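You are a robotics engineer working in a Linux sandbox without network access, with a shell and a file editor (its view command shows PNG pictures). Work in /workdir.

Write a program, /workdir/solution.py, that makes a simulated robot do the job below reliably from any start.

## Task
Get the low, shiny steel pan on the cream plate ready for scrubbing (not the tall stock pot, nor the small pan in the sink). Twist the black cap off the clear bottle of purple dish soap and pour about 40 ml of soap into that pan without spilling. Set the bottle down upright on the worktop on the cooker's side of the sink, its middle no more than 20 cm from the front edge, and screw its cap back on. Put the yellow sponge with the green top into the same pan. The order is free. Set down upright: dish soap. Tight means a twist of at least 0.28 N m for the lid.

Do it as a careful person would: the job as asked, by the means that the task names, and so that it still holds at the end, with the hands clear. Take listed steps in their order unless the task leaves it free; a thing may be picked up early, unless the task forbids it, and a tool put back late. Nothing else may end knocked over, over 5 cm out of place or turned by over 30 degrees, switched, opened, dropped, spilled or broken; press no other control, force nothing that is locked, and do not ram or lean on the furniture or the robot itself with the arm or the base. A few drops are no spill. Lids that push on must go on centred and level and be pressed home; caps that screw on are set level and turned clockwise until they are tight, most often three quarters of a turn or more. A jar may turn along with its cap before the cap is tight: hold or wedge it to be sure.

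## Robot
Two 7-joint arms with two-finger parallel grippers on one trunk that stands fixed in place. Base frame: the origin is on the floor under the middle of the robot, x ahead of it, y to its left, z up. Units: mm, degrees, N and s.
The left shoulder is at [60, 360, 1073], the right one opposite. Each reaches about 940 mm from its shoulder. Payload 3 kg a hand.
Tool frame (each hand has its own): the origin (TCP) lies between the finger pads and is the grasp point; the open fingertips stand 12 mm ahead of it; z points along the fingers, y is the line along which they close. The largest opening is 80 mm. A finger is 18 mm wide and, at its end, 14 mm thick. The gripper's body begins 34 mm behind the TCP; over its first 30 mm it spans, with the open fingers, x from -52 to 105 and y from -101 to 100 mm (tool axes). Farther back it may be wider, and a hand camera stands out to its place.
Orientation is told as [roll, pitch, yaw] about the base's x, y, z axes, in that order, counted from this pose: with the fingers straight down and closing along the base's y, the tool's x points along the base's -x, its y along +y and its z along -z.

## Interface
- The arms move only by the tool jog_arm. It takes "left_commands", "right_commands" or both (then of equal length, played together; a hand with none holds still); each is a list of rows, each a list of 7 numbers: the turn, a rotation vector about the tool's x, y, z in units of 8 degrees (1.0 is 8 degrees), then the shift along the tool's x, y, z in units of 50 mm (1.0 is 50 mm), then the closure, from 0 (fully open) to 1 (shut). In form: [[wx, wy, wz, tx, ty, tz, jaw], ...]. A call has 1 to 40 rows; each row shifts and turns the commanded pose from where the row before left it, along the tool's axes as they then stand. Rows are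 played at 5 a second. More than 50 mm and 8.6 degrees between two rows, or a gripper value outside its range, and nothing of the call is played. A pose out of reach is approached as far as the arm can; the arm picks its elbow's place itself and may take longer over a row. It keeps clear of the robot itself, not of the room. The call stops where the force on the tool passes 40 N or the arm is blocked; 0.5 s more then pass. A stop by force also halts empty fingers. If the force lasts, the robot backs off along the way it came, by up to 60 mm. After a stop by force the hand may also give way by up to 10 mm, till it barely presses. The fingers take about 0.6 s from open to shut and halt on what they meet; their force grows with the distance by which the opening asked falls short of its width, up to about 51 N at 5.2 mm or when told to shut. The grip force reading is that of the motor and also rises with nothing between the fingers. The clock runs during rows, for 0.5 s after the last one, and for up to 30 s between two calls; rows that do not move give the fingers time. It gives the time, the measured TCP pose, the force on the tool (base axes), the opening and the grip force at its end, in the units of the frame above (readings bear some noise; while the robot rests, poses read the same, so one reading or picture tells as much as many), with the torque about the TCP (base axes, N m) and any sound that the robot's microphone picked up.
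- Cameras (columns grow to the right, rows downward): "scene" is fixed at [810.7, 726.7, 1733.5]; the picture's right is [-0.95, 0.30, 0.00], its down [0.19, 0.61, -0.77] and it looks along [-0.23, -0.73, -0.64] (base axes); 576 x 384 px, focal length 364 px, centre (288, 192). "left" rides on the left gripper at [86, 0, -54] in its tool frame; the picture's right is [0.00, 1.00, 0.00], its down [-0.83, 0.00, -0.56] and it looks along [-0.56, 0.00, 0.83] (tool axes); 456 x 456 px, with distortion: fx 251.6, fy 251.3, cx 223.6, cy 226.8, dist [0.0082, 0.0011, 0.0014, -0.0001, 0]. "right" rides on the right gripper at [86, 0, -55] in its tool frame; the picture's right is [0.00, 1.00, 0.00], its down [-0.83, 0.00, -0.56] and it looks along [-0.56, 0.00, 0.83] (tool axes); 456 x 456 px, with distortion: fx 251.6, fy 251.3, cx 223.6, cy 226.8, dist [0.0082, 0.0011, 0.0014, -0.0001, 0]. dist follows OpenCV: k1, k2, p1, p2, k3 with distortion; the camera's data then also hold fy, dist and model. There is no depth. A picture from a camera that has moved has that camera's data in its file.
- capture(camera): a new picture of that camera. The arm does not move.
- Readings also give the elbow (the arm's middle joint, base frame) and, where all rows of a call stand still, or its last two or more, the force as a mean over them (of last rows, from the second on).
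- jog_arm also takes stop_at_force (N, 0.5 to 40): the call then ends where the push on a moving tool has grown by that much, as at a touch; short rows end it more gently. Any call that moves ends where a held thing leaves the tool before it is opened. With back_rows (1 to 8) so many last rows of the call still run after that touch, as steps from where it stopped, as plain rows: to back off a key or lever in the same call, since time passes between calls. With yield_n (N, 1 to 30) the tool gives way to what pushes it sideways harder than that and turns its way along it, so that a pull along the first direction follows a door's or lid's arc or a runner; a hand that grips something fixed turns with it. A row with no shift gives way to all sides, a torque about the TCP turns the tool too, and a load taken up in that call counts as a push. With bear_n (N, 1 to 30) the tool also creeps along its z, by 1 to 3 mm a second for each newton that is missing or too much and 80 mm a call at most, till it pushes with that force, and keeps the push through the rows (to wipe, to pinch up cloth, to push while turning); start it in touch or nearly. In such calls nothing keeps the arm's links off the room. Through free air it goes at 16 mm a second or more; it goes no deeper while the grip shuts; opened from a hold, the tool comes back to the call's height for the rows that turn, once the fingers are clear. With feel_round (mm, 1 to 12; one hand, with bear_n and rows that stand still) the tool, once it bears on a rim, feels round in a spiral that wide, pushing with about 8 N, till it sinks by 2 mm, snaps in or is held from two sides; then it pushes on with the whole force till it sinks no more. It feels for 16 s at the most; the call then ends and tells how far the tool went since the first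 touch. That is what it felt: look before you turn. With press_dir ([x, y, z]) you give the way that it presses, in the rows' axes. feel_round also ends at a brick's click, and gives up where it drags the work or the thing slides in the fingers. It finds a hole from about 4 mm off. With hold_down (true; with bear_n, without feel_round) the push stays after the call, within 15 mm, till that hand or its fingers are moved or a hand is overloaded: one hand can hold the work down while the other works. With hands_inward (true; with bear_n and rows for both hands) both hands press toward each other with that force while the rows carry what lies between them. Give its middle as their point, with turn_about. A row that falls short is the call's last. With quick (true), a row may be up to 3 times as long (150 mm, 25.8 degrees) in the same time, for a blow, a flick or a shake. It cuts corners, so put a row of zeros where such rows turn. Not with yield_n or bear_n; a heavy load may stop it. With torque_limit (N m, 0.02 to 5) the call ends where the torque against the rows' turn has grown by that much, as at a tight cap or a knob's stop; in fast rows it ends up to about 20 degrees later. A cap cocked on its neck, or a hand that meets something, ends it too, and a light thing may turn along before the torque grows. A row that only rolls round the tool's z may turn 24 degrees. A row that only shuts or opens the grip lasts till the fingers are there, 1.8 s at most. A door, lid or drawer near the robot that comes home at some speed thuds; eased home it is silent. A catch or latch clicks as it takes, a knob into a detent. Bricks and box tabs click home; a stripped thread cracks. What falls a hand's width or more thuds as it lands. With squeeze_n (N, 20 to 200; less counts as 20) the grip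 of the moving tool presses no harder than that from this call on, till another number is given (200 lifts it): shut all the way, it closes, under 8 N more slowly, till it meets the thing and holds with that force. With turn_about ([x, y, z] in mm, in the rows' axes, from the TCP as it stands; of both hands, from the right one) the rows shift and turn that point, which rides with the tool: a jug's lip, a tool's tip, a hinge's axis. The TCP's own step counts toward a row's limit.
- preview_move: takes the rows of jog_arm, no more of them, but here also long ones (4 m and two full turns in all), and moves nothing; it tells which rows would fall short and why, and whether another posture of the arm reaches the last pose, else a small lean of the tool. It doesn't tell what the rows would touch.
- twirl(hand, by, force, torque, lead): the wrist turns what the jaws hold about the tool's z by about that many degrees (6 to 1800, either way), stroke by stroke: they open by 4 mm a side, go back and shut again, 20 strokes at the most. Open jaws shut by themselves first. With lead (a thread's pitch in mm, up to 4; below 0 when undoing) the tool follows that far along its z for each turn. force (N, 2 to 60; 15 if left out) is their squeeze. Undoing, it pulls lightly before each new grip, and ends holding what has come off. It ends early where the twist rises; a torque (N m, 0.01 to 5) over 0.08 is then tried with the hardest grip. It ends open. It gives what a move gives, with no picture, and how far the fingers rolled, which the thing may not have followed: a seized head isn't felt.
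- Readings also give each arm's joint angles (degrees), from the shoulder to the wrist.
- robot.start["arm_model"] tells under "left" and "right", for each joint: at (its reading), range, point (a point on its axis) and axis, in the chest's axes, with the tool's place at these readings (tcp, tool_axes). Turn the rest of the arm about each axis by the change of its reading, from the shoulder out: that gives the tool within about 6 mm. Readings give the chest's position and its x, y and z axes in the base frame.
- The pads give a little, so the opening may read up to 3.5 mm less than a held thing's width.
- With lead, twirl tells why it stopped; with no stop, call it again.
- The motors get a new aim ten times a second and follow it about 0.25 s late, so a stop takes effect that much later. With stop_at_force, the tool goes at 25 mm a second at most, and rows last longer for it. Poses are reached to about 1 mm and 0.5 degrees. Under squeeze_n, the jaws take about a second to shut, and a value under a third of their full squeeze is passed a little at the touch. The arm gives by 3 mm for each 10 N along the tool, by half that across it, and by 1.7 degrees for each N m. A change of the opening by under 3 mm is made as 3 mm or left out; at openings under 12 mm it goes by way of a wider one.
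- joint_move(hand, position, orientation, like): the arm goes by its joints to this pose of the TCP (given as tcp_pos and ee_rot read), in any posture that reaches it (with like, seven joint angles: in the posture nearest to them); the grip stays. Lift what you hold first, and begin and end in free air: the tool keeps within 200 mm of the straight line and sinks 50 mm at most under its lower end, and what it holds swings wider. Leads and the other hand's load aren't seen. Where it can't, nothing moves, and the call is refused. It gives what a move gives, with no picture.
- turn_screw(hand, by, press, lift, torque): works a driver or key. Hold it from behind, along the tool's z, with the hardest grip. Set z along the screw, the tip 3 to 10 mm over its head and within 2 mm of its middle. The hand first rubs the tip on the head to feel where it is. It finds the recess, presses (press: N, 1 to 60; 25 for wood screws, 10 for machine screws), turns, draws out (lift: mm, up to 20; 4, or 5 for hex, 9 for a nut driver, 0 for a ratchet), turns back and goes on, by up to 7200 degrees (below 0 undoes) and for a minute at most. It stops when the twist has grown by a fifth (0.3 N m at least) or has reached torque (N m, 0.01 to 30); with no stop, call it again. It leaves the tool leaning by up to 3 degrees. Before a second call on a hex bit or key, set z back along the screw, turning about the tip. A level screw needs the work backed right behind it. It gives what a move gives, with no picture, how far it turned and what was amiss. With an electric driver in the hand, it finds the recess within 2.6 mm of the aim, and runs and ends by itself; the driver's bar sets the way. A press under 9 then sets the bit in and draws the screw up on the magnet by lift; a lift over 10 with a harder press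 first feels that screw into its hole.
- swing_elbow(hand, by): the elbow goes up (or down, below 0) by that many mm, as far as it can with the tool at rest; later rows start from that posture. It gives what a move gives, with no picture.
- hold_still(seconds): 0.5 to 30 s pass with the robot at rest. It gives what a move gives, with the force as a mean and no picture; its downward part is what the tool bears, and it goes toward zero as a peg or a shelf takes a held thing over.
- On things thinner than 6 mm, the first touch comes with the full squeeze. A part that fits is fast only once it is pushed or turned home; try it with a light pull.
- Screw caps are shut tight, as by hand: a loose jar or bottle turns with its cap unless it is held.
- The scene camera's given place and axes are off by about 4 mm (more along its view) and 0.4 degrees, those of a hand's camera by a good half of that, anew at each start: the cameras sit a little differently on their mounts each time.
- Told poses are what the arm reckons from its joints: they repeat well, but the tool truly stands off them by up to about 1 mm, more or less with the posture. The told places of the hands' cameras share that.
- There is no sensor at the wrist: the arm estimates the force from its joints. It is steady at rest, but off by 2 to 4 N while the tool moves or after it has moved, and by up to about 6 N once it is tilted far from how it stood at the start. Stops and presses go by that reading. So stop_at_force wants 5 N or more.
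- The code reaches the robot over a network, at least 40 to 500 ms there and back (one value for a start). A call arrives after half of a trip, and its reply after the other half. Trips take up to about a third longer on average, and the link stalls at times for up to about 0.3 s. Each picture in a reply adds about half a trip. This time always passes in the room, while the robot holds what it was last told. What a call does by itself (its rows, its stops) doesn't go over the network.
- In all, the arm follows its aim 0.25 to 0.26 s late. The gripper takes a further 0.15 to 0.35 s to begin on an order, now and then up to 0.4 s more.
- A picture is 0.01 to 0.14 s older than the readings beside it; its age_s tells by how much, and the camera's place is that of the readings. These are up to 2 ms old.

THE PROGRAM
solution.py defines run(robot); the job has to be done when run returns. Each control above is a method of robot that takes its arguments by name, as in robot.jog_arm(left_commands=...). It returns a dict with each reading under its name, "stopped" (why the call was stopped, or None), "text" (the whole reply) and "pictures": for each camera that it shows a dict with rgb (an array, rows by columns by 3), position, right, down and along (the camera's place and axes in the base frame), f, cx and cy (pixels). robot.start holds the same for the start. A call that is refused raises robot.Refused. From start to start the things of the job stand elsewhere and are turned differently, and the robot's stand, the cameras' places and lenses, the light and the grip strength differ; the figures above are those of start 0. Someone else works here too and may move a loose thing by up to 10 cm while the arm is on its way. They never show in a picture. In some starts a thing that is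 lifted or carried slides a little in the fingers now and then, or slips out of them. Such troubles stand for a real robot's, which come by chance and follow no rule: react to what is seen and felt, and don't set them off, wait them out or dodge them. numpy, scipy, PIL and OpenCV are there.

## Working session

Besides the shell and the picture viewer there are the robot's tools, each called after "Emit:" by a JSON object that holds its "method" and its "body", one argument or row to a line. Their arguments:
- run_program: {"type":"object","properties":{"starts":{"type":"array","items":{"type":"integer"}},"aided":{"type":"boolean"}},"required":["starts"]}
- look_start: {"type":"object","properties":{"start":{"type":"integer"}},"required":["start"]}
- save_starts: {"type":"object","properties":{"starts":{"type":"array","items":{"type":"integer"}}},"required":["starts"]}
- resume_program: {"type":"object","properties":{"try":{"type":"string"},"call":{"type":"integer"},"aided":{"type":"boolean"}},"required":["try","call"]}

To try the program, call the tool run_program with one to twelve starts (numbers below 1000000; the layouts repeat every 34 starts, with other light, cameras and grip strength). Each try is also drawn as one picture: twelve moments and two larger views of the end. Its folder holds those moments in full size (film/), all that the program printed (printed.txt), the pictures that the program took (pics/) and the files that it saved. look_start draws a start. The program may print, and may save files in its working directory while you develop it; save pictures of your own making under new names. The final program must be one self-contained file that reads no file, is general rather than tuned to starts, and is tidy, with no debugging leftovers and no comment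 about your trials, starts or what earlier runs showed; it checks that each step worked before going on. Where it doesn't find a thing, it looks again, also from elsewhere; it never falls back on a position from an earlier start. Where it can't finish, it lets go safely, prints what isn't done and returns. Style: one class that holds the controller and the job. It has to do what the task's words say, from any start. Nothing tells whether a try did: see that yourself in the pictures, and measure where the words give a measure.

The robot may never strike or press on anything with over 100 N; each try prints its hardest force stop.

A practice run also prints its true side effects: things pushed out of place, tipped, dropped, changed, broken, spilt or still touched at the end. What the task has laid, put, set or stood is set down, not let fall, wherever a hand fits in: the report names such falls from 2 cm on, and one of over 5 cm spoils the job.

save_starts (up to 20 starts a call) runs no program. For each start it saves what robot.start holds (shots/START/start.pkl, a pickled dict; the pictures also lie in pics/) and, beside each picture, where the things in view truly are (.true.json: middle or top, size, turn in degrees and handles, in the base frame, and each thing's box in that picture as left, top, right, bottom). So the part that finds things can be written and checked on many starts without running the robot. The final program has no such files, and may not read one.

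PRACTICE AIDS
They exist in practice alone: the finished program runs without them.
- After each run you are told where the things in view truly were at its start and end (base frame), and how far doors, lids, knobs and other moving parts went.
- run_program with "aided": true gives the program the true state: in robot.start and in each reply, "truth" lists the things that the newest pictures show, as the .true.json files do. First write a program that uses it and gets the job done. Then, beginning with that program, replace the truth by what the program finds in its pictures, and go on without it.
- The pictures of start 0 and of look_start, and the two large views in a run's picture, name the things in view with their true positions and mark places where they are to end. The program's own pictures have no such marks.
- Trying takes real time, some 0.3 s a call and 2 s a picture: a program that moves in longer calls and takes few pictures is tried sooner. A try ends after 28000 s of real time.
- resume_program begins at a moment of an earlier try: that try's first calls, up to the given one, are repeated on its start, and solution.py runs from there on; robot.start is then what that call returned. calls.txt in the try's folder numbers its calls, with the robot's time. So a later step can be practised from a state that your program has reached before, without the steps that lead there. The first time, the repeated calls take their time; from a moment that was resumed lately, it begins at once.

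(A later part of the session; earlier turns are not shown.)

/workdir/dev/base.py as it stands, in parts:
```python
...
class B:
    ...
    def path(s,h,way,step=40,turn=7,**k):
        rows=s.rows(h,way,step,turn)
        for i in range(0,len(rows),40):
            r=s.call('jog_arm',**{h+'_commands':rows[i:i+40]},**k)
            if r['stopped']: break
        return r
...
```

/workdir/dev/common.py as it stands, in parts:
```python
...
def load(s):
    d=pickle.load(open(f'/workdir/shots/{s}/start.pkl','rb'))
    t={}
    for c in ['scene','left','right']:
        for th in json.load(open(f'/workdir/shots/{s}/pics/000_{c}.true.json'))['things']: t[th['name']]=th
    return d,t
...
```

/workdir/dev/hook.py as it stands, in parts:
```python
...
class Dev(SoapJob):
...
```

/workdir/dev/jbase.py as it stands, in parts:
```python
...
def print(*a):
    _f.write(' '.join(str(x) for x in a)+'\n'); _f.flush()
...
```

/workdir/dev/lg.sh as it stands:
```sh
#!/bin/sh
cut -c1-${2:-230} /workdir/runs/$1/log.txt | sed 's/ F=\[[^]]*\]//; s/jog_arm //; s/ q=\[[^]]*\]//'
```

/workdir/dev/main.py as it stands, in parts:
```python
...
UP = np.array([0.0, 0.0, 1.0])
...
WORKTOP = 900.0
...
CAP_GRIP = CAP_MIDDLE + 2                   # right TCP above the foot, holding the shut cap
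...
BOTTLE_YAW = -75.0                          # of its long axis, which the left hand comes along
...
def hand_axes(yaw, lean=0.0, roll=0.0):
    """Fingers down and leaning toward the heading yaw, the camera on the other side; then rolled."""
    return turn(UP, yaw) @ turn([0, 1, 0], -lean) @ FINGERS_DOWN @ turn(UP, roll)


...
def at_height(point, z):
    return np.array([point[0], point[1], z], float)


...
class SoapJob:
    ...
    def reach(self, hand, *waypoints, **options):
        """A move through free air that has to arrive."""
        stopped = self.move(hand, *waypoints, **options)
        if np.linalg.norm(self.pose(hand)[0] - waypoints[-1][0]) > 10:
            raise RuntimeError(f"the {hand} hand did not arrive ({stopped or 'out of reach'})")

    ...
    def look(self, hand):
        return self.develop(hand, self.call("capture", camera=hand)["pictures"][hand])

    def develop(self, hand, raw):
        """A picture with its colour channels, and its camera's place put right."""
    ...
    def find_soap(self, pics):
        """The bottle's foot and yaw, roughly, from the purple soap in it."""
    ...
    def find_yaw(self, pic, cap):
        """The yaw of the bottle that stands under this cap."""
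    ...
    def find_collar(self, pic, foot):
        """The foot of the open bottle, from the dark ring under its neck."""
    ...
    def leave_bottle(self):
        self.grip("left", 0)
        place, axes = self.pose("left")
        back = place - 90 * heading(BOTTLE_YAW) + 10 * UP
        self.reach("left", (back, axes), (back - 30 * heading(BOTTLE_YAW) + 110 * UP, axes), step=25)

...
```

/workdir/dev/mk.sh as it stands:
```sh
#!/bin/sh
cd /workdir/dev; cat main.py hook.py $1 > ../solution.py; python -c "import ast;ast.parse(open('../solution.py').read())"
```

Emit:
{"method": "run_program", "body": {
  "starts": [174015,177213,180435,183654,186871,190084,193304,196512,199751,202968,206192]
}}

```text
start 174015: the program ran to its end; ended at 500 s after 198 calls; force stops 0; side effects: none; picture: runs/053_start174015/film.png
truly, at the start (base frame, mm): dish soap bottle middle [661.0, -173.0, 1051.0], turned -101.0 degrees; steel pan middle [895.0, 37.0, 956.0], turned -90.0 degrees; sink bench top [660.0, 80.0, 900.0], turned -90.0 degrees; sponge middle [601.0, 45.0, 916.0]; lid middle [661.0, -173.0, 1189.0], turned -101.0 degrees
truly, at the end (base frame, mm): dish soap bottle middle [634.0, -179.0, 1051.0], turned -75.0 degrees; steel pan middle [895.0, 37.0, 956.0], turned -90.0 degrees; sink bench top [660.0, 80.0, 900.0], turned -90.0 degrees; sponge middle [884.0, 41.0, 931.0]; lid middle [634.0, -179.0, 1190.0], turned -152.0 degrees; spoon middle [725.0, -10.0, 904.0], turned -70.0 degrees; stock pot middle [910.0, 328.0, 1047.0], turned -46.0 degrees; dinner plate middle [893.0, 34.0, 912.0], turned -90.0 degrees; dinner plate middle [895.0, 302.0, 919.0], turned -90.0 degrees; dinner plate middle [895.0, 302.0, 912.0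], turned -90.0 degrees
truly, parts that move: cold tap turns from 0 (shut) to 90 (open) degrees: 0 at the start, 0 to 0 on the way, 0 at the end; tap spout turns from -70 (shut) to 70 (open) degrees: 22 at the start, 22 to 22 on the way, 22 at the end; sink window lock turns from 0 (shut) to 90 (open) degrees: 0 at the start, 0 to 0 on the way, 0 at the end
Poured 43 ml.

start 177213: the program ran to its end; ended at 281 s after 127 calls; force stops 0; side effects: none; picture: runs/053_start177213/film.png
truly, at the start (base frame, mm): dish soap bottle middle [630.0, -180.0, 1051.0], turned -90.0 degrees; steel pan middle [845.0, 37.0, 956.0], turned -90.0 degrees; sink bench top [610.0, 80.0, 900.0], turned -90.0 degrees; sponge middle [546.0, 152.0, 916.0]; lid middle [630.0, -180.0, 1189.0], turned -90.0 degrees
truly, at the end (base frame, mm): dish soap bottle middle [583.0, -184.0, 1051.0], turned -82.0 degrees; steel pan middle [845.0, 37.0, 956.0], turned -90.0 degrees; sink bench top [610.0, 80.0, 900.0], turned -90.0 degrees; sponge middle [829.0, 46.0, 931.0]; lid middle [583.0, -184.0, 1190.0], turned -170.0 degrees; spoon middle [675.0, -10.0, 904.0], turned -70.0 degrees; stock pot middle [860.0, 328.0, 1047.0], turned -46.0 degrees; dinner plate middle [843.0, 34.0, 912.0], turned -90.0 degrees; dinner plate middle [845.0, 302.0, 919.0], turned -90.0 degrees; dinner plate middle [845.0, 302.0, 912.0], turned -90.0 degrees
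truly, parts that move: cold tap turns from 0 (shut) to 90 (open) degrees: 0 at the start, 0 to 0 on the way, 0 at the end; tap spout turns from -70 (shut) to 70 (open) degrees: 22 at the start, 22 to 22 on the way, 22 at the end; sink window lock turns from 0 (shut) to 90 (open) degrees: 0 at the start, 0 to 0 on the way, 0 at the end; pot cupboard door turns from 0 (shut) to 100 (open) degrees: 0 at the start, 0 to 0 on the way, 0 at the end
Poured 37 ml.

start 180435: the program ran to its end; ended at 443 s after 207 calls; force stops 0; side effects: none; picture: runs/053_start180435/film.png
truly, at the start (base frame, mm): dish soap bottle middle [680.0, -130.0, 1051.0], turned -90.0 degrees; steel pan middle [895.0, 87.0, 956.0], turned -90.0 degrees; sink bench top [660.0, 130.0, 900.0], turned -90.0 degrees; sponge middle [620.0, 232.0, 916.0]; lid middle [680.0, -130.0, 1189.0], turned -90.0 degrees
truly, at the end (base frame, mm): dish soap bottle middle [633.0, -135.0, 1051.0], turned -75.0 degrees; steel pan middle [895.0, 87.0, 956.0], turned -90.0 degrees; sink bench top [660.0, 130.0, 900.0], turned -90.0 degrees; sponge middle [880.0, 90.0, 930.0]; lid middle [633.0, -135.0, 1190.0], turned -155.0 degrees; spoon middle [725.0, 40.0, 904.0], turned -70.0 degrees; stock pot middle [910.0, 378.0, 1047.0], turned -46.0 degrees; dinner plate middle [893.0, 84.0, 912.0], turned -90.0 degrees; dinner plate middle [895.0, 352.0, 919.0], turned -90.0 degrees; dinner plate middle [895.0, 352.0, 912.0], turned -90.0 degrees
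truly, parts that move: cold tap turns from 0 (shut) to 90 (open) degrees: 0 at the start, 0 to 0 on the way, 0 at the end
Poured 42 ml.

start 183654: the program ran to its end; ended at 282 s after 125 calls; force stops 0; side effects: none; picture: runs/053_start183654/film.png
truly, at the start (base frame, mm): dish soap bottle middle [622.0, -272.0, 1051.0], turned 78.0 degrees; steel pan middle [845.0, -13.0, 956.0], turned -90.0 degrees; sink bench top [610.0, 30.0, 900.0], turned -90.0 degrees; sponge middle [534.0, 185.0, 916.0]; lid middle [622.0, -272.0, 1189.0], turned 78.0 degrees
truly, at the end (base frame, mm): dish soap bottle middle [585.0, -232.0, 1051.0], turned 104.0 degrees; steel pan middle [845.0, -13.0, 956.0], turned -90.0 degrees; sink bench top [610.0, 30.0, 900.0], turned -90.0 degrees; sponge middle [830.0, -5.0, 931.0]; lid middle [585.0, -232.0, 1190.0], turned 14.0 degrees; stock pot middle [860.0, 278.0, 1047.0], turned -46.0 degrees; spoon middle [675.0, -60.0, 904.0], turned -70.0 degrees; dinner plate middle [843.0, -16.0, 912.0], turned -90.0 degrees; dinner plate middle [845.0, 252.0, 919.0], turned -90.0 degrees; dinner plate middle [845.0, 252.0, 912.0], turned -90.0 degrees
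truly, parts that move: cold tap turns from 0 (shut) to 90 (open) degrees: 0 at the start, 0 to 0 on the way, 0 at the end
Poured 40 ml.

start 186871: the program ran to its end; ended at 278 s after 124 calls; force stops 0; side effects: sponge was let fall 2 cm into its place; picture: runs/053_start186871/film.png
truly, at the start (base frame, mm): dish soap bottle middle [680.0, -130.0, 1051.0], turned -90.0 degrees; steel pan middle [895.0, 87.0, 956.0], turned -90.0 degrees; sink bench top [660.0, 130.0, 900.0], turned -90.0 degrees; sponge middle [596.0, 76.0, 916.0]; lid middle [680.0, -130.0, 1189.0], turned -90.0 degrees
truly, at the end (base frame, mm): dish soap bottle middle [629.0, -134.0, 1051.0], turned -76.0 degrees; steel pan middle [895.0, 87.0, 956.0], turned -90.0 degrees; sink bench top [660.0, 130.0, 900.0], turned -90.0 degrees; sponge middle [885.0, 91.0, 931.0]; lid middle [629.0, -134.0, 1190.0], turned -164.0 degrees; spoon middle [725.0, 40.0, 904.0], turned -70.0 degrees; stock pot middle [910.0, 378.0, 1047.0], turned -46.0 degrees; dinner plate middle [893.0, 84.0, 912.0], turned -90.0 degrees; dinner plate middle [895.0, 352.0, 919.0], turned -90.0 degrees; dinner plate middle [895.0, 352.0, 912.0], turned -90.0 degrees
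truly, parts that move: cold tap turns from 0 (shut) to 90 (open) degrees: 0 at the start, 0 to 0 on the way, 0 at the end; tap spout turns from -70 (shut) to 70 (open) degrees: 22 at the start, 22 to 22 on the way, 22 at the end; sink window lock turns from 0 (shut) to 90 (open) degrees: 0 at the start, 0 to 0 on the way, 0 at the end
Poured 40 ml.

start 190084: the program ran to its end; ended at 316 s after 124 calls; force stops 0; side effects: none; picture: runs/053_start190084/film.png
truly, at the start (base frame, mm): dish soap bottle middle [575.0, -209.0, 1051.0], turned 84.0 degrees; steel pan middle [795.0, 37.0, 956.0], turned -90.0 degrees; sink bench top [560.0, 80.0, 900.0], turned -90.0 degrees; sponge middle [499.0, 303.0, 916.0]; lid middle [575.0, -209.0, 1189.0], turned 84.0 degrees
truly, at the end (base frame, mm): dish soap bottle middle [543.0, -183.0, 1051.0], turned 108.0 degrees; steel pan middle [795.0, 37.0, 956.0], turned -90.0 degrees; sink bench top [560.0, 80.0, 900.0], turned -90.0 degrees; sponge middle [780.0, 46.0, 931.0]; lid middle [543.0, -183.0, 1190.0], turned 22.0 degrees; spoon middle [625.0, -10.0, 904.0], turned -70.0 degrees; stock pot middle [810.0, 328.0, 1047.0], turned -46.0 degrees; dinner plate middle [793.0, 34.0, 912.0], turned -90.0 degrees; dinner plate middle [795.0, 302.0, 919.0], turned -90.0 degrees; dinner plate middle [795.0, 302.0, 912.0], turned -90.0 degrees
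truly, parts that move: cold tap turns from 0 (shut) to 90 (open) degrees: 0 at the start, 0 to 0 on the way, 0 at the end
Poured 38 ml.

start 193304: the program ran to its end; ended at 284 s after 81 calls; force stops 0; side effects: none; picture: runs/053_start193304/film.png
truly, at the start (base frame, mm): dish soap bottle middle [561.0, -146.0, 1051.0], turned -140.0 degrees; steel pan middle [795.0, 87.0, 956.0], turned -90.0 degrees; sink bench top [560.0, 130.0, 900.0], turned -90.0 degrees; sponge middle [512.0, 72.0, 916.0]; lid middle [561.0, -146.0, 1189.0], turned -140.0 degrees
truly, at the end (base frame, mm): dish soap bottle middle [515.0, -174.0, 1051.0], turned -141.0 degrees; steel pan middle [795.0, 87.0, 956.0], turned -90.0 degrees; sink bench top [560.0, 130.0, 900.0], turned -90.0 degrees; sponge middle [780.0, 93.0, 931.0]; lid middle [515.0, -174.0, 1190.0], turned 123.0 degrees; spoon middle [625.0, 40.0, 904.0], turned -70.0 degrees; stock pot middle [810.0, 378.0, 1047.0], turned -46.0 degrees; dinner plate middle [793.0, 84.0, 912.0], turned -90.0 degrees; dinner plate middle [795.0, 352.0, 919.0], turned -90.0 degrees; dinner plate middle [795.0, 352.0, 912.0], turned -90.0 degrees
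truly, parts that move: cold tap turns from 0 (shut) to 90 (open) degrees: 0 at the start, 0 to 0 on the way, 0 at the end
Not done: pouring the soap (the left hand did not arrive (stopped in row 7 (left hand): the held thing left the tool; the commanded pose is now the measured one)).
Not done: screwing the cap on (the cap is not on the held bottle).

start 196512: the program ran to its end; ended at 267 s after 122 calls; force stops 0; side effects: none; picture: runs/053_start196512/film.png
truly, at the start (base frame, mm): dish soap bottle middle [630.0, -180.0, 1051.0], turned -90.0 degrees; steel pan middle [845.0, 37.0, 956.0], turned -90.0 degrees; sink bench top [610.0, 80.0, 900.0], turned -90.0 degrees; sponge middle [574.0, 49.0, 916.0]; lid middle [630.0, -180.0, 1189.0], turned -90.0 degrees
truly, at the end (base frame, mm): dish soap bottle middle [584.0, -186.0, 1051.0], turned -75.0 degrees; steel pan middle [845.0, 37.0, 956.0], turned -90.0 degrees; sink bench top [610.0, 80.0, 900.0], turned -90.0 degrees; sponge middle [831.0, 43.0, 931.0]; lid middle [584.0, -186.0, 1189.0], turned -163.0 degrees; spoon middle [675.0, -10.0, 904.0], turned -70.0 degrees; stock pot middle [860.0, 328.0, 1047.0], turned -46.0 degrees; dinner plate middle [843.0, 34.0, 912.0], turned -90.0 degrees; dinner plate middle [845.0, 302.0, 919.0], turned -90.0 degrees; dinner plate middle [845.0, 302.0, 912.0], turned -90.0 degrees
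truly, parts that move: cold tap turns from 0 (shut) to 90 (open) degrees: 0 at the start, 0 to 0 on the way, 0 at the end; tap spout turns from -70 (shut) to 70 (open) degrees: 22 at the start, 22 to 22 on the way, 22 at the end; sink window lock turns from 0 (shut) to 90 (open) degrees: 0 at the start, 0 to 0 on the way, 0 at the end
Poured 41 ml.

start 199751: the program ran to its end; ended at 291 s after 125 calls; force stops 0; side effects: none; picture: runs/053_start199751/film.png
truly, at the start (base frame, mm): dish soap bottle middle [622.0, -126.0, 1051.0], turned 69.0 degrees; steel pan middle [845.0, 87.0, 956.0], turned -90.0 degrees; sink bench top [610.0, 130.0, 900.0], turned -90.0 degrees; sponge middle [563.0, 147.0, 916.0]; lid middle [622.0, -126.0, 1189.0], turned 69.0 degrees
truly, at the end (base frame, mm): dish soap bottle middle [585.0, -133.0, 1051.0], turned 105.0 degrees; steel pan middle [845.0, 87.0, 956.0], turned -90.0 degrees; sink bench top [610.0, 130.0, 900.0], turned -90.0 degrees; sponge middle [827.0, 89.0, 930.0]; lid middle [585.0, -133.0, 1190.0], turned 18.0 degrees; spoon middle [675.0, 40.0, 904.0], turned -70.0 degrees; stock pot middle [860.0, 378.0, 1047.0], turned -46.0 degrees; dinner plate middle [843.0, 84.0, 912.0], turned -90.0 degrees; dinner plate middle [845.0, 352.0, 919.0], turned -90.0 degrees; dinner plate middle [845.0, 352.0, 912.0], turned -90.0 degrees
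truly, parts that move: cold tap turns from 0 (shut) to 90 (open) degrees: 0 at the start, 0 to 0 on the way, 0 at the end
Poured 38 ml.

start 202968: the program ran to its end; ended at 298 s after 132 calls; force stops 0; side effects: sponge was let fall 2 cm into its place; picture: runs/053_start202968/film.png
truly, at the start (base frame, mm): dish soap bottle middle [662.0, -177.0, 1051.0], turned -164.0 degrees; steel pan middle [895.0, 37.0, 956.0], turned -90.0 degrees; sink bench top [660.0, 80.0, 900.0], turned -90.0 degrees; sponge middle [612.0, 180.0, 916.0]; lid middle [662.0, -177.0, 1189.0], turned -164.0 degrees
truly, at the end (base frame, mm): dish soap bottle middle [630.0, -187.0, 1051.0], turned -75.0 degrees; steel pan middle [895.0, 37.0, 956.0], turned -90.0 degrees; sink bench top [660.0, 80.0, 900.0], turned -90.0 degrees; sponge middle [892.0, 42.0, 931.0]; lid middle [630.0, -187.0, 1189.0], turned -165.0 degrees; spoon middle [725.0, -10.0, 904.0], turned -70.0 degrees; stock pot middle [910.0, 328.0, 1047.0], turned -46.0 degrees; dinner plate middle [893.0, 34.0, 912.0], turned -90.0 degrees; dinner plate middle [895.0, 302.0, 919.0], turned -90.0 degrees; dinner plate middle [895.0, 302.0, 912.0], turned -90.0 degrees
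truly, parts that move: cold tap turns from 0 (shut) to 90 (open) degrees: 0 at the start, 0 to 0 on the way, 0 at the end; tap spout turns from -70 (shut) to 70 (open) degrees: 22 at the start, 22 to 22 on the way, 22 at the end; sink window lock turns from 0 (shut) to 90 (open) degrees: 0 at the start, 0 to 0 on the way, 0 at the end; pot cupboard door turns from 0 (shut) to 100 (open) degrees: 0 at the start, 0 to 0 on the way, 0 at the end
Poured 41 ml.

start 206192: the program ran to its end; ended at 269 s after 125 calls; force stops 0; side effects: none; picture: runs/053_start206192/film.png
truly, at the start (base frame, mm): dish soap bottle middle [630.0, -230.0, 1051.0], turned -90.0 degrees; steel pan middle [845.0, -13.0, 956.0], turned -90.0 degrees; sink bench top [610.0, 30.0, 900.0], turned -90.0 degrees; sponge middle [546.0, 290.0, 916.0]; lid middle [630.0, -230.0, 1189.0], turned -90.0 degrees
truly, at the end (base frame, mm): dish soap bottle middle [586.0, -235.0, 1051.0], turned -75.0 degrees; steel pan middle [845.0, -13.0, 956.0], turned -90.0 degrees; sink bench top [610.0, 30.0, 900.0], turned -90.0 degrees; sponge middle [830.0, -6.0, 931.0]; lid middle [586.0, -235.0, 1190.0], turned -157.0 degrees; stock pot middle [860.0, 278.0, 1047.0], turned -46.0 degrees; spoon middle [675.0, -60.0, 904.0], turned -70.0 degrees; dinner plate middle [843.0, -16.0, 912.0], turned -90.0 degrees; dinner plate middle [845.0, 252.0, 919.0], turned -90.0 degrees; dinner plate middle [845.0, 252.0, 912.0], turned -90.0 degrees
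truly, parts that move: cold tap turns from 0 (shut) to 90 (open) degrees: 0 at the start, 0 to 0 on the way, 0 at the end
Poured 40 ml.
```

```bash
cd /workdir; d=runs/053_start193304; sed -n '30,70p' $d/calls.txt | tr '\n' ';'; echo; ls $d/pics/*.png | xargs -n1 basename | tr '\n' ' '; ls $d/film; python - <<'E'
from PIL import Image
import glob
fs=sorted(glob.glob('/workdir/runs/053_start193304/pics/*right.png'))[7:]
W=Image.new('RGB',(380*5,380*((len(fs)+4)//5)))
for i,f in enumerate(fs): W.paste(Image.open(f).resize((380,380)),((i%5)*380,(i//5)*380))
print([f[-13:-10] for f in fs])
W.save('/workdir/dev/look_a.png')
E
```

```text
30 54.9 s capture;31 56.7 s jog_arm;32 58.9 s jog_arm;33 90.6 s twirl;34 92.3 s jog_arm;35 98.3 s jog_arm;36 98.5 s capture;37 100.1 s jog_arm;38 100.3 s capture;39 103.2 s jog_arm;40 104.7 s jog_arm;41 106.6 s jog_arm;42 108.6 s jog_arm;43 111.2 s jog_arm;44 113.0 s jog_arm;45 113.1 s capture;46 114.5 s jog_arm;47 114.6 s capture;48 117.0 s jog_arm;49 120.7 s jog_arm;50 121.8 s jog_arm;51 122.6 s jog_arm;52 178.9 s twirl;53 235.7 s twirl;54 239.7 s twirl;55 241.1 s jog_arm;56 242.4 s jog_arm;57 243.2 s jog_arm;58 243.4 s capture;59 244.8 s jog_arm;60 244.9 s capture;61 247.0 s jog_arm;62 249.4 s jog_arm;63 250.3 s jog_arm;64 251.3 s jog_arm;65 253.0 s jog_arm;66 256.9 s joint_move;67 259.5 s jog_arm;68 259.6 s capture;69 260.7 s jog_arm;70 263.0 s jog_arm;
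000_left.png 000_right.png 000_scene.png 005_right.png 007_right.png 019_right.png 021_right.png 024_right.png 031_right.png 037_right.png 046_right.png 048_right.png 057_right.png 059_right.png 073_right.png 075_right.png 084_left.png 090_left.png 092_left.png 098_left.png 00_0s.png
01_15s.png
02_21s.png
03_36s.png
04_50s.png
05_91s.png
06_98s.png
07_111s.png
08_179s.png
09_249s.png
10_263s.png
11_284s.png
['037', '046', '048', '057', '059', '073', '075']
```

View /workdir/dev/look_a.png

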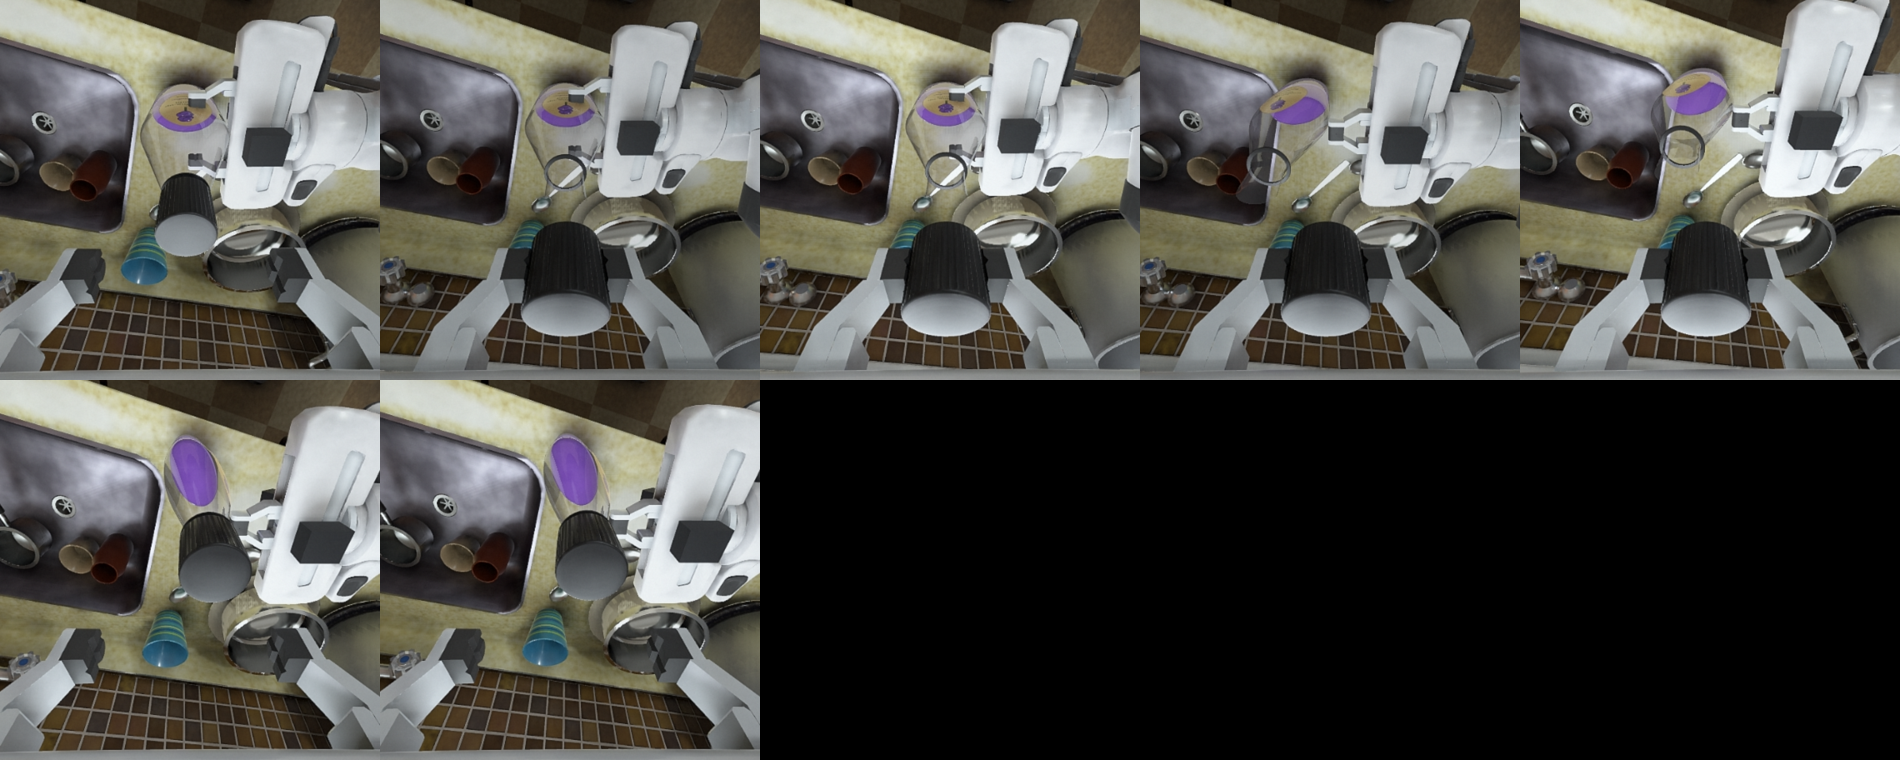

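View /workdir/runs/053_start193304/film.png

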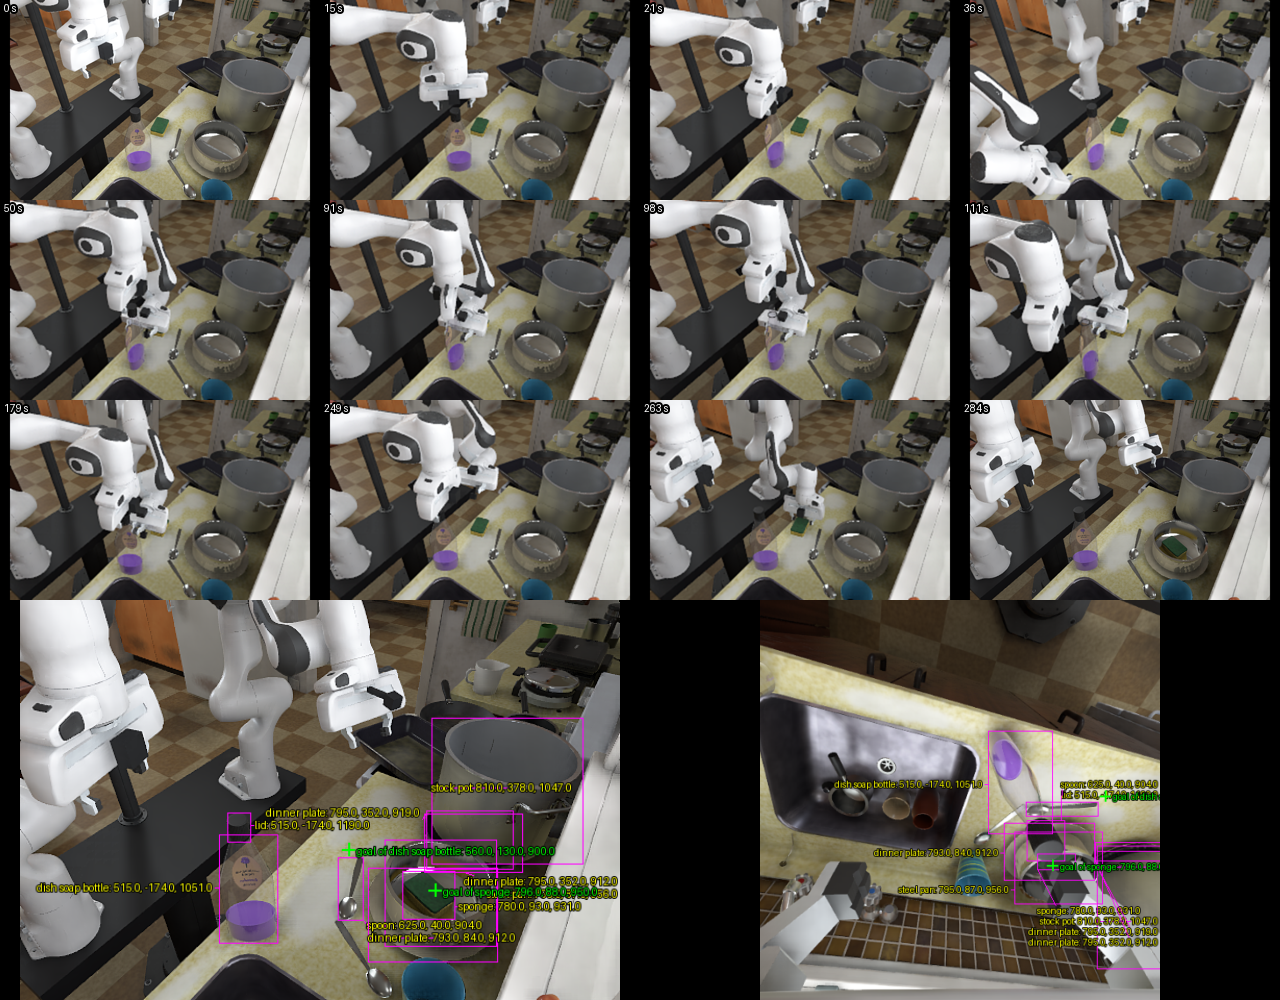

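```bash
cd /workdir && cat > dev/x8.py <<'E'
def run(robot):
    s=Dev(robot)
    s.jaw={'left':1.,'right':1.}
    print(robot.start['text'][:900])
    s.spot=np.array([540,-135,WORKTOP]);s.bottle=(s.spot,BOTTLE_YAW)
    s.look('right')
    s.leave_bottle()
    s.look('right')
    t=s.truth['dish soap bottle'];print(t)
    f=at_height(t['centre'],WORKTOP)
    for yaw in (15,45,75):
        s.reach('right',(f+(CAP_GRIP+70)*UP,hand_axes(yaw)));s.look('right')
E
sh dev/mk.sh x8.py
```

```text
(no output)
```

Emit:
{"method": "resume_program", "body": {
  "try": "053_start193304",
  "call": 41,
  "aided": true
}}

```text
start 193304: the program ran to its end; ended at 117 s after 10 calls; force stops 0; side effects: dish soap/cap is still touched; picture: runs/054_start193304/film.png
truly, at the start (base frame, mm): dish soap bottle middle [561.0, -146.0, 1051.0], turned -140.0 degrees; steel pan middle [795.0, 87.0, 956.0], turned -90.0 degrees; sink bench top [560.0, 130.0, 900.0], turned -90.0 degrees; sponge middle [512.0, 72.0, 916.0]; lid middle [561.0, -146.0, 1189.0], turned -140.0 degrees
truly, at the end (base frame, mm): dish soap bottle middle [532.0, -61.0, 1051.0], turned -82.0 degrees; steel pan middle [795.0, 87.0, 956.0], turned -90.0 degrees; sink bench top [560.0, 130.0, 900.0], turned -90.0 degrees; sponge middle [512.0, 72.0, 916.0]; lid middle [532.0, -62.0, 1259.0], turned 166.0 degrees; spoon middle [625.0, 40.0, 904.0], turned -70.0 degrees; spoon middle [728.0, -100.0, 904.0], turned -28.0 degrees; dinner plate middle [793.0, 84.0, 912.0], turned -90.0 degrees; stock pot middle [810.0, 378.0, 1047.0], turned -46.0 degrees
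truly, parts that move: cold tap turns from 0 (shut) to 90 (open) degrees: 0 at the start, 0 to 0 on the way, 0 at the end; tap spout turns from -70 (shut) to 70 (open) degrees: 22 at the start, 22 to 22 on the way, 22 at the end
time_s: 106.6
left_tcp_pos: [534.3, -1.5, 1097.1]
left_ee_rot: [-87.8, -89.9, 13.1]
left_force: [0.3, 0.5, 4.7]
left_wrist_torque: [0.71, 0.16, -0.12]
left_opening: 17.1
left_grip_force: 0.2
left_joint angles: [22.6, 0.3, 2.8, 136.0, 121.7, 63.3, -143.8]
left_elbow: [136.1, 324.1, 1389.1]
right_tcp_pos: [557.3, -296.9, 1238.6]
right_ee_rot: [0.3, 0.0, 30.2]
right_force: [-0.4, 0.8, -1.2]
right_wrist_torque: [-0.07, -0.08, 0.31]
right_opening: 33.1
right_grip_force: 49.4
right_joint angles: [8.0, -10.5, -0.8, 105.7, 0.1, 84.9, -23.0]
right_elbow: [84.1, -358.0, 1398.9]
left joints allow a turn about the tool's z of: [60.0, -260.0]
chest position: [-0.0, -0.1, 1073.1]
chest axes: [[1.0, 0.0, 0.0], [0.0, 1.0, 0.0001], [0.0, -0.0001, 1.0]]
stopped in row 7 (left hand): the held thing left the tool; the commanded pose is now the measured one
{'name': 'dish soap bottle', 'centre': [532.0, -61.0, 1051.0], 'size': [99.0, 61.0, 303.0], 'yaw': -82.0, 'tilt': 0, 'foot_top_z': [900.0, 1203.0]}
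```

```bash
cd /workdir && sh dev/lg.sh 054_start193304 170 | head -30; cat > dev/t31.py <<'E'
import sys,glob,pickle,time
import numpy as np,cv2
sys.path.insert(0,'/workdir/dev')
from main import *
np.set_printoptions(precision=1,suppress=True,linewidth=200)
class J(SoapJob):
    def note(s,*a): print('    ',*a)
T=[]
for f in sorted(glob.glob(f'/workdir/runs/{sys.argv[1]}/c*right*.pkl')):
    d=pickle.load(open(f,'rb'))
    class R: start=d['last']
    j=J(R());j.mount_error['right']=d['mount'];pic=j.develop('right',d['pic']);t=d['truth']['dish soap bottle']
    print(f[-24:],t['centre'],t['yaw']%180)
    t0=time.time();j.find_soap([pic]);print('     ',round(time.time()-t0,1),'s');j.find_yaw(pic,np.array(t['centre']));j.find_collar(pic,at_height(t['centre'],900))
    T.append(d['pic']['rgb'][...,::-1])
cv2.imwrite('/workdir/dev/look_a.png',cv2.resize(np.hstack(T[:5]),None,fx=.8,fy=.8))
E
python dev/t31.py 054_start193304
```

```text
[1] run capture right #1
          truth dish soap bottle [532.0, -61.0, 1051.0] -82.00 0
          truth steel pan [795.0, 87.0, 956.0] -90.00 2
          truth sponge [512.0, 72.0, 916.0] None None
          truth lid [557.0, -297.0, 1237.0] 121.00 1
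[2] leave_bottle l t=108.2 p=[534.4, -1.1, 1097.1] r=[-72.9, -89.8, -1.9] o=79.8  
[3] leave_bottle l t=110.7 p=[502.6, 115.0, 1217.2] r=[-63.9, -89.7, -10.9] o=79.8  
[4] run capture right #2
[5] run r t=113.0 p=[531.2, -60.7, 1261.4] r=[0.1, 0.1, 15.3] o=33.1  
[6] run capture right #3
          truth lid [532.0, -61.0, 1259.0] 106.00 1
[7] run r t=114.6 p=[532.5, -61.0, 1260.6] r=[-0.3, -0.3, 44.4] o=33.1  
[8] run capture right #4
          truth lid [532.0, -61.0, 1259.0] 135.00 1
[9] run r t=116.5 p=[532.1, -61.6, 1261.0] r=[0.6, 0.2, 75.2] o=33.1  
[10] run capture right #5
          truth lid [532.0, -62.0, 1259.0] 166.00 1
93304/c001_right_run.pkl [532.0, -61.0, 1051.0] 98.0
     soap [533.6 -63.   89.9  50.3] 0.7608987092971802
      0.6 s
     yaw [89.8 49.5  1.7 -1.2] 0.7565751668865178
     collar [551.2 -72.1] 0.07210824638605118
93304/c002_right_run.pkl [532.0, -61.0, 1051.0] 98.0
     soap [533.8 -62.6  89.7  50. ] 0.7632852792739868
      0.6 s
     yaw [89.8 49.4  1.8 -1.1] 0.7592029645721818
     collar [554.3 -68.8] 0.18537750840187073
93304/c003_right_run.pkl [532.0, -61.0, 1051.0] 98.0
     soap [533.9 -64.8  93.   48.1] 0.6140347719192505
      0.5 s
     yaw [103.4  43.9   2.6   1.3] 0.5784627248134923
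     collar [529.3 -61.4] 0.6549443006515503
93304/c004_right_run.pkl [532.0, -61.0, 1051.0] 98.0
     soap [538.9 -64.6  89.1  33.5] 0.6006845235824585
      0.6 s
     yaw [102.8  49.8   1.9  -0.6] 0.5330356614031034
     collar [530.2 -62.4] 0.6271909475326538
93304/c005_right_run.pkl [532.0, -61.0, 1051.0] 98.0
     soap [539.1 -55.6 103.4  31.7] 0.7625294327735901
      0.7 s
     yaw [93.  56.   2.5 -4.2] 0.6741034719657805
     collar [532.4 -63. ] 0.7750216722488403
```

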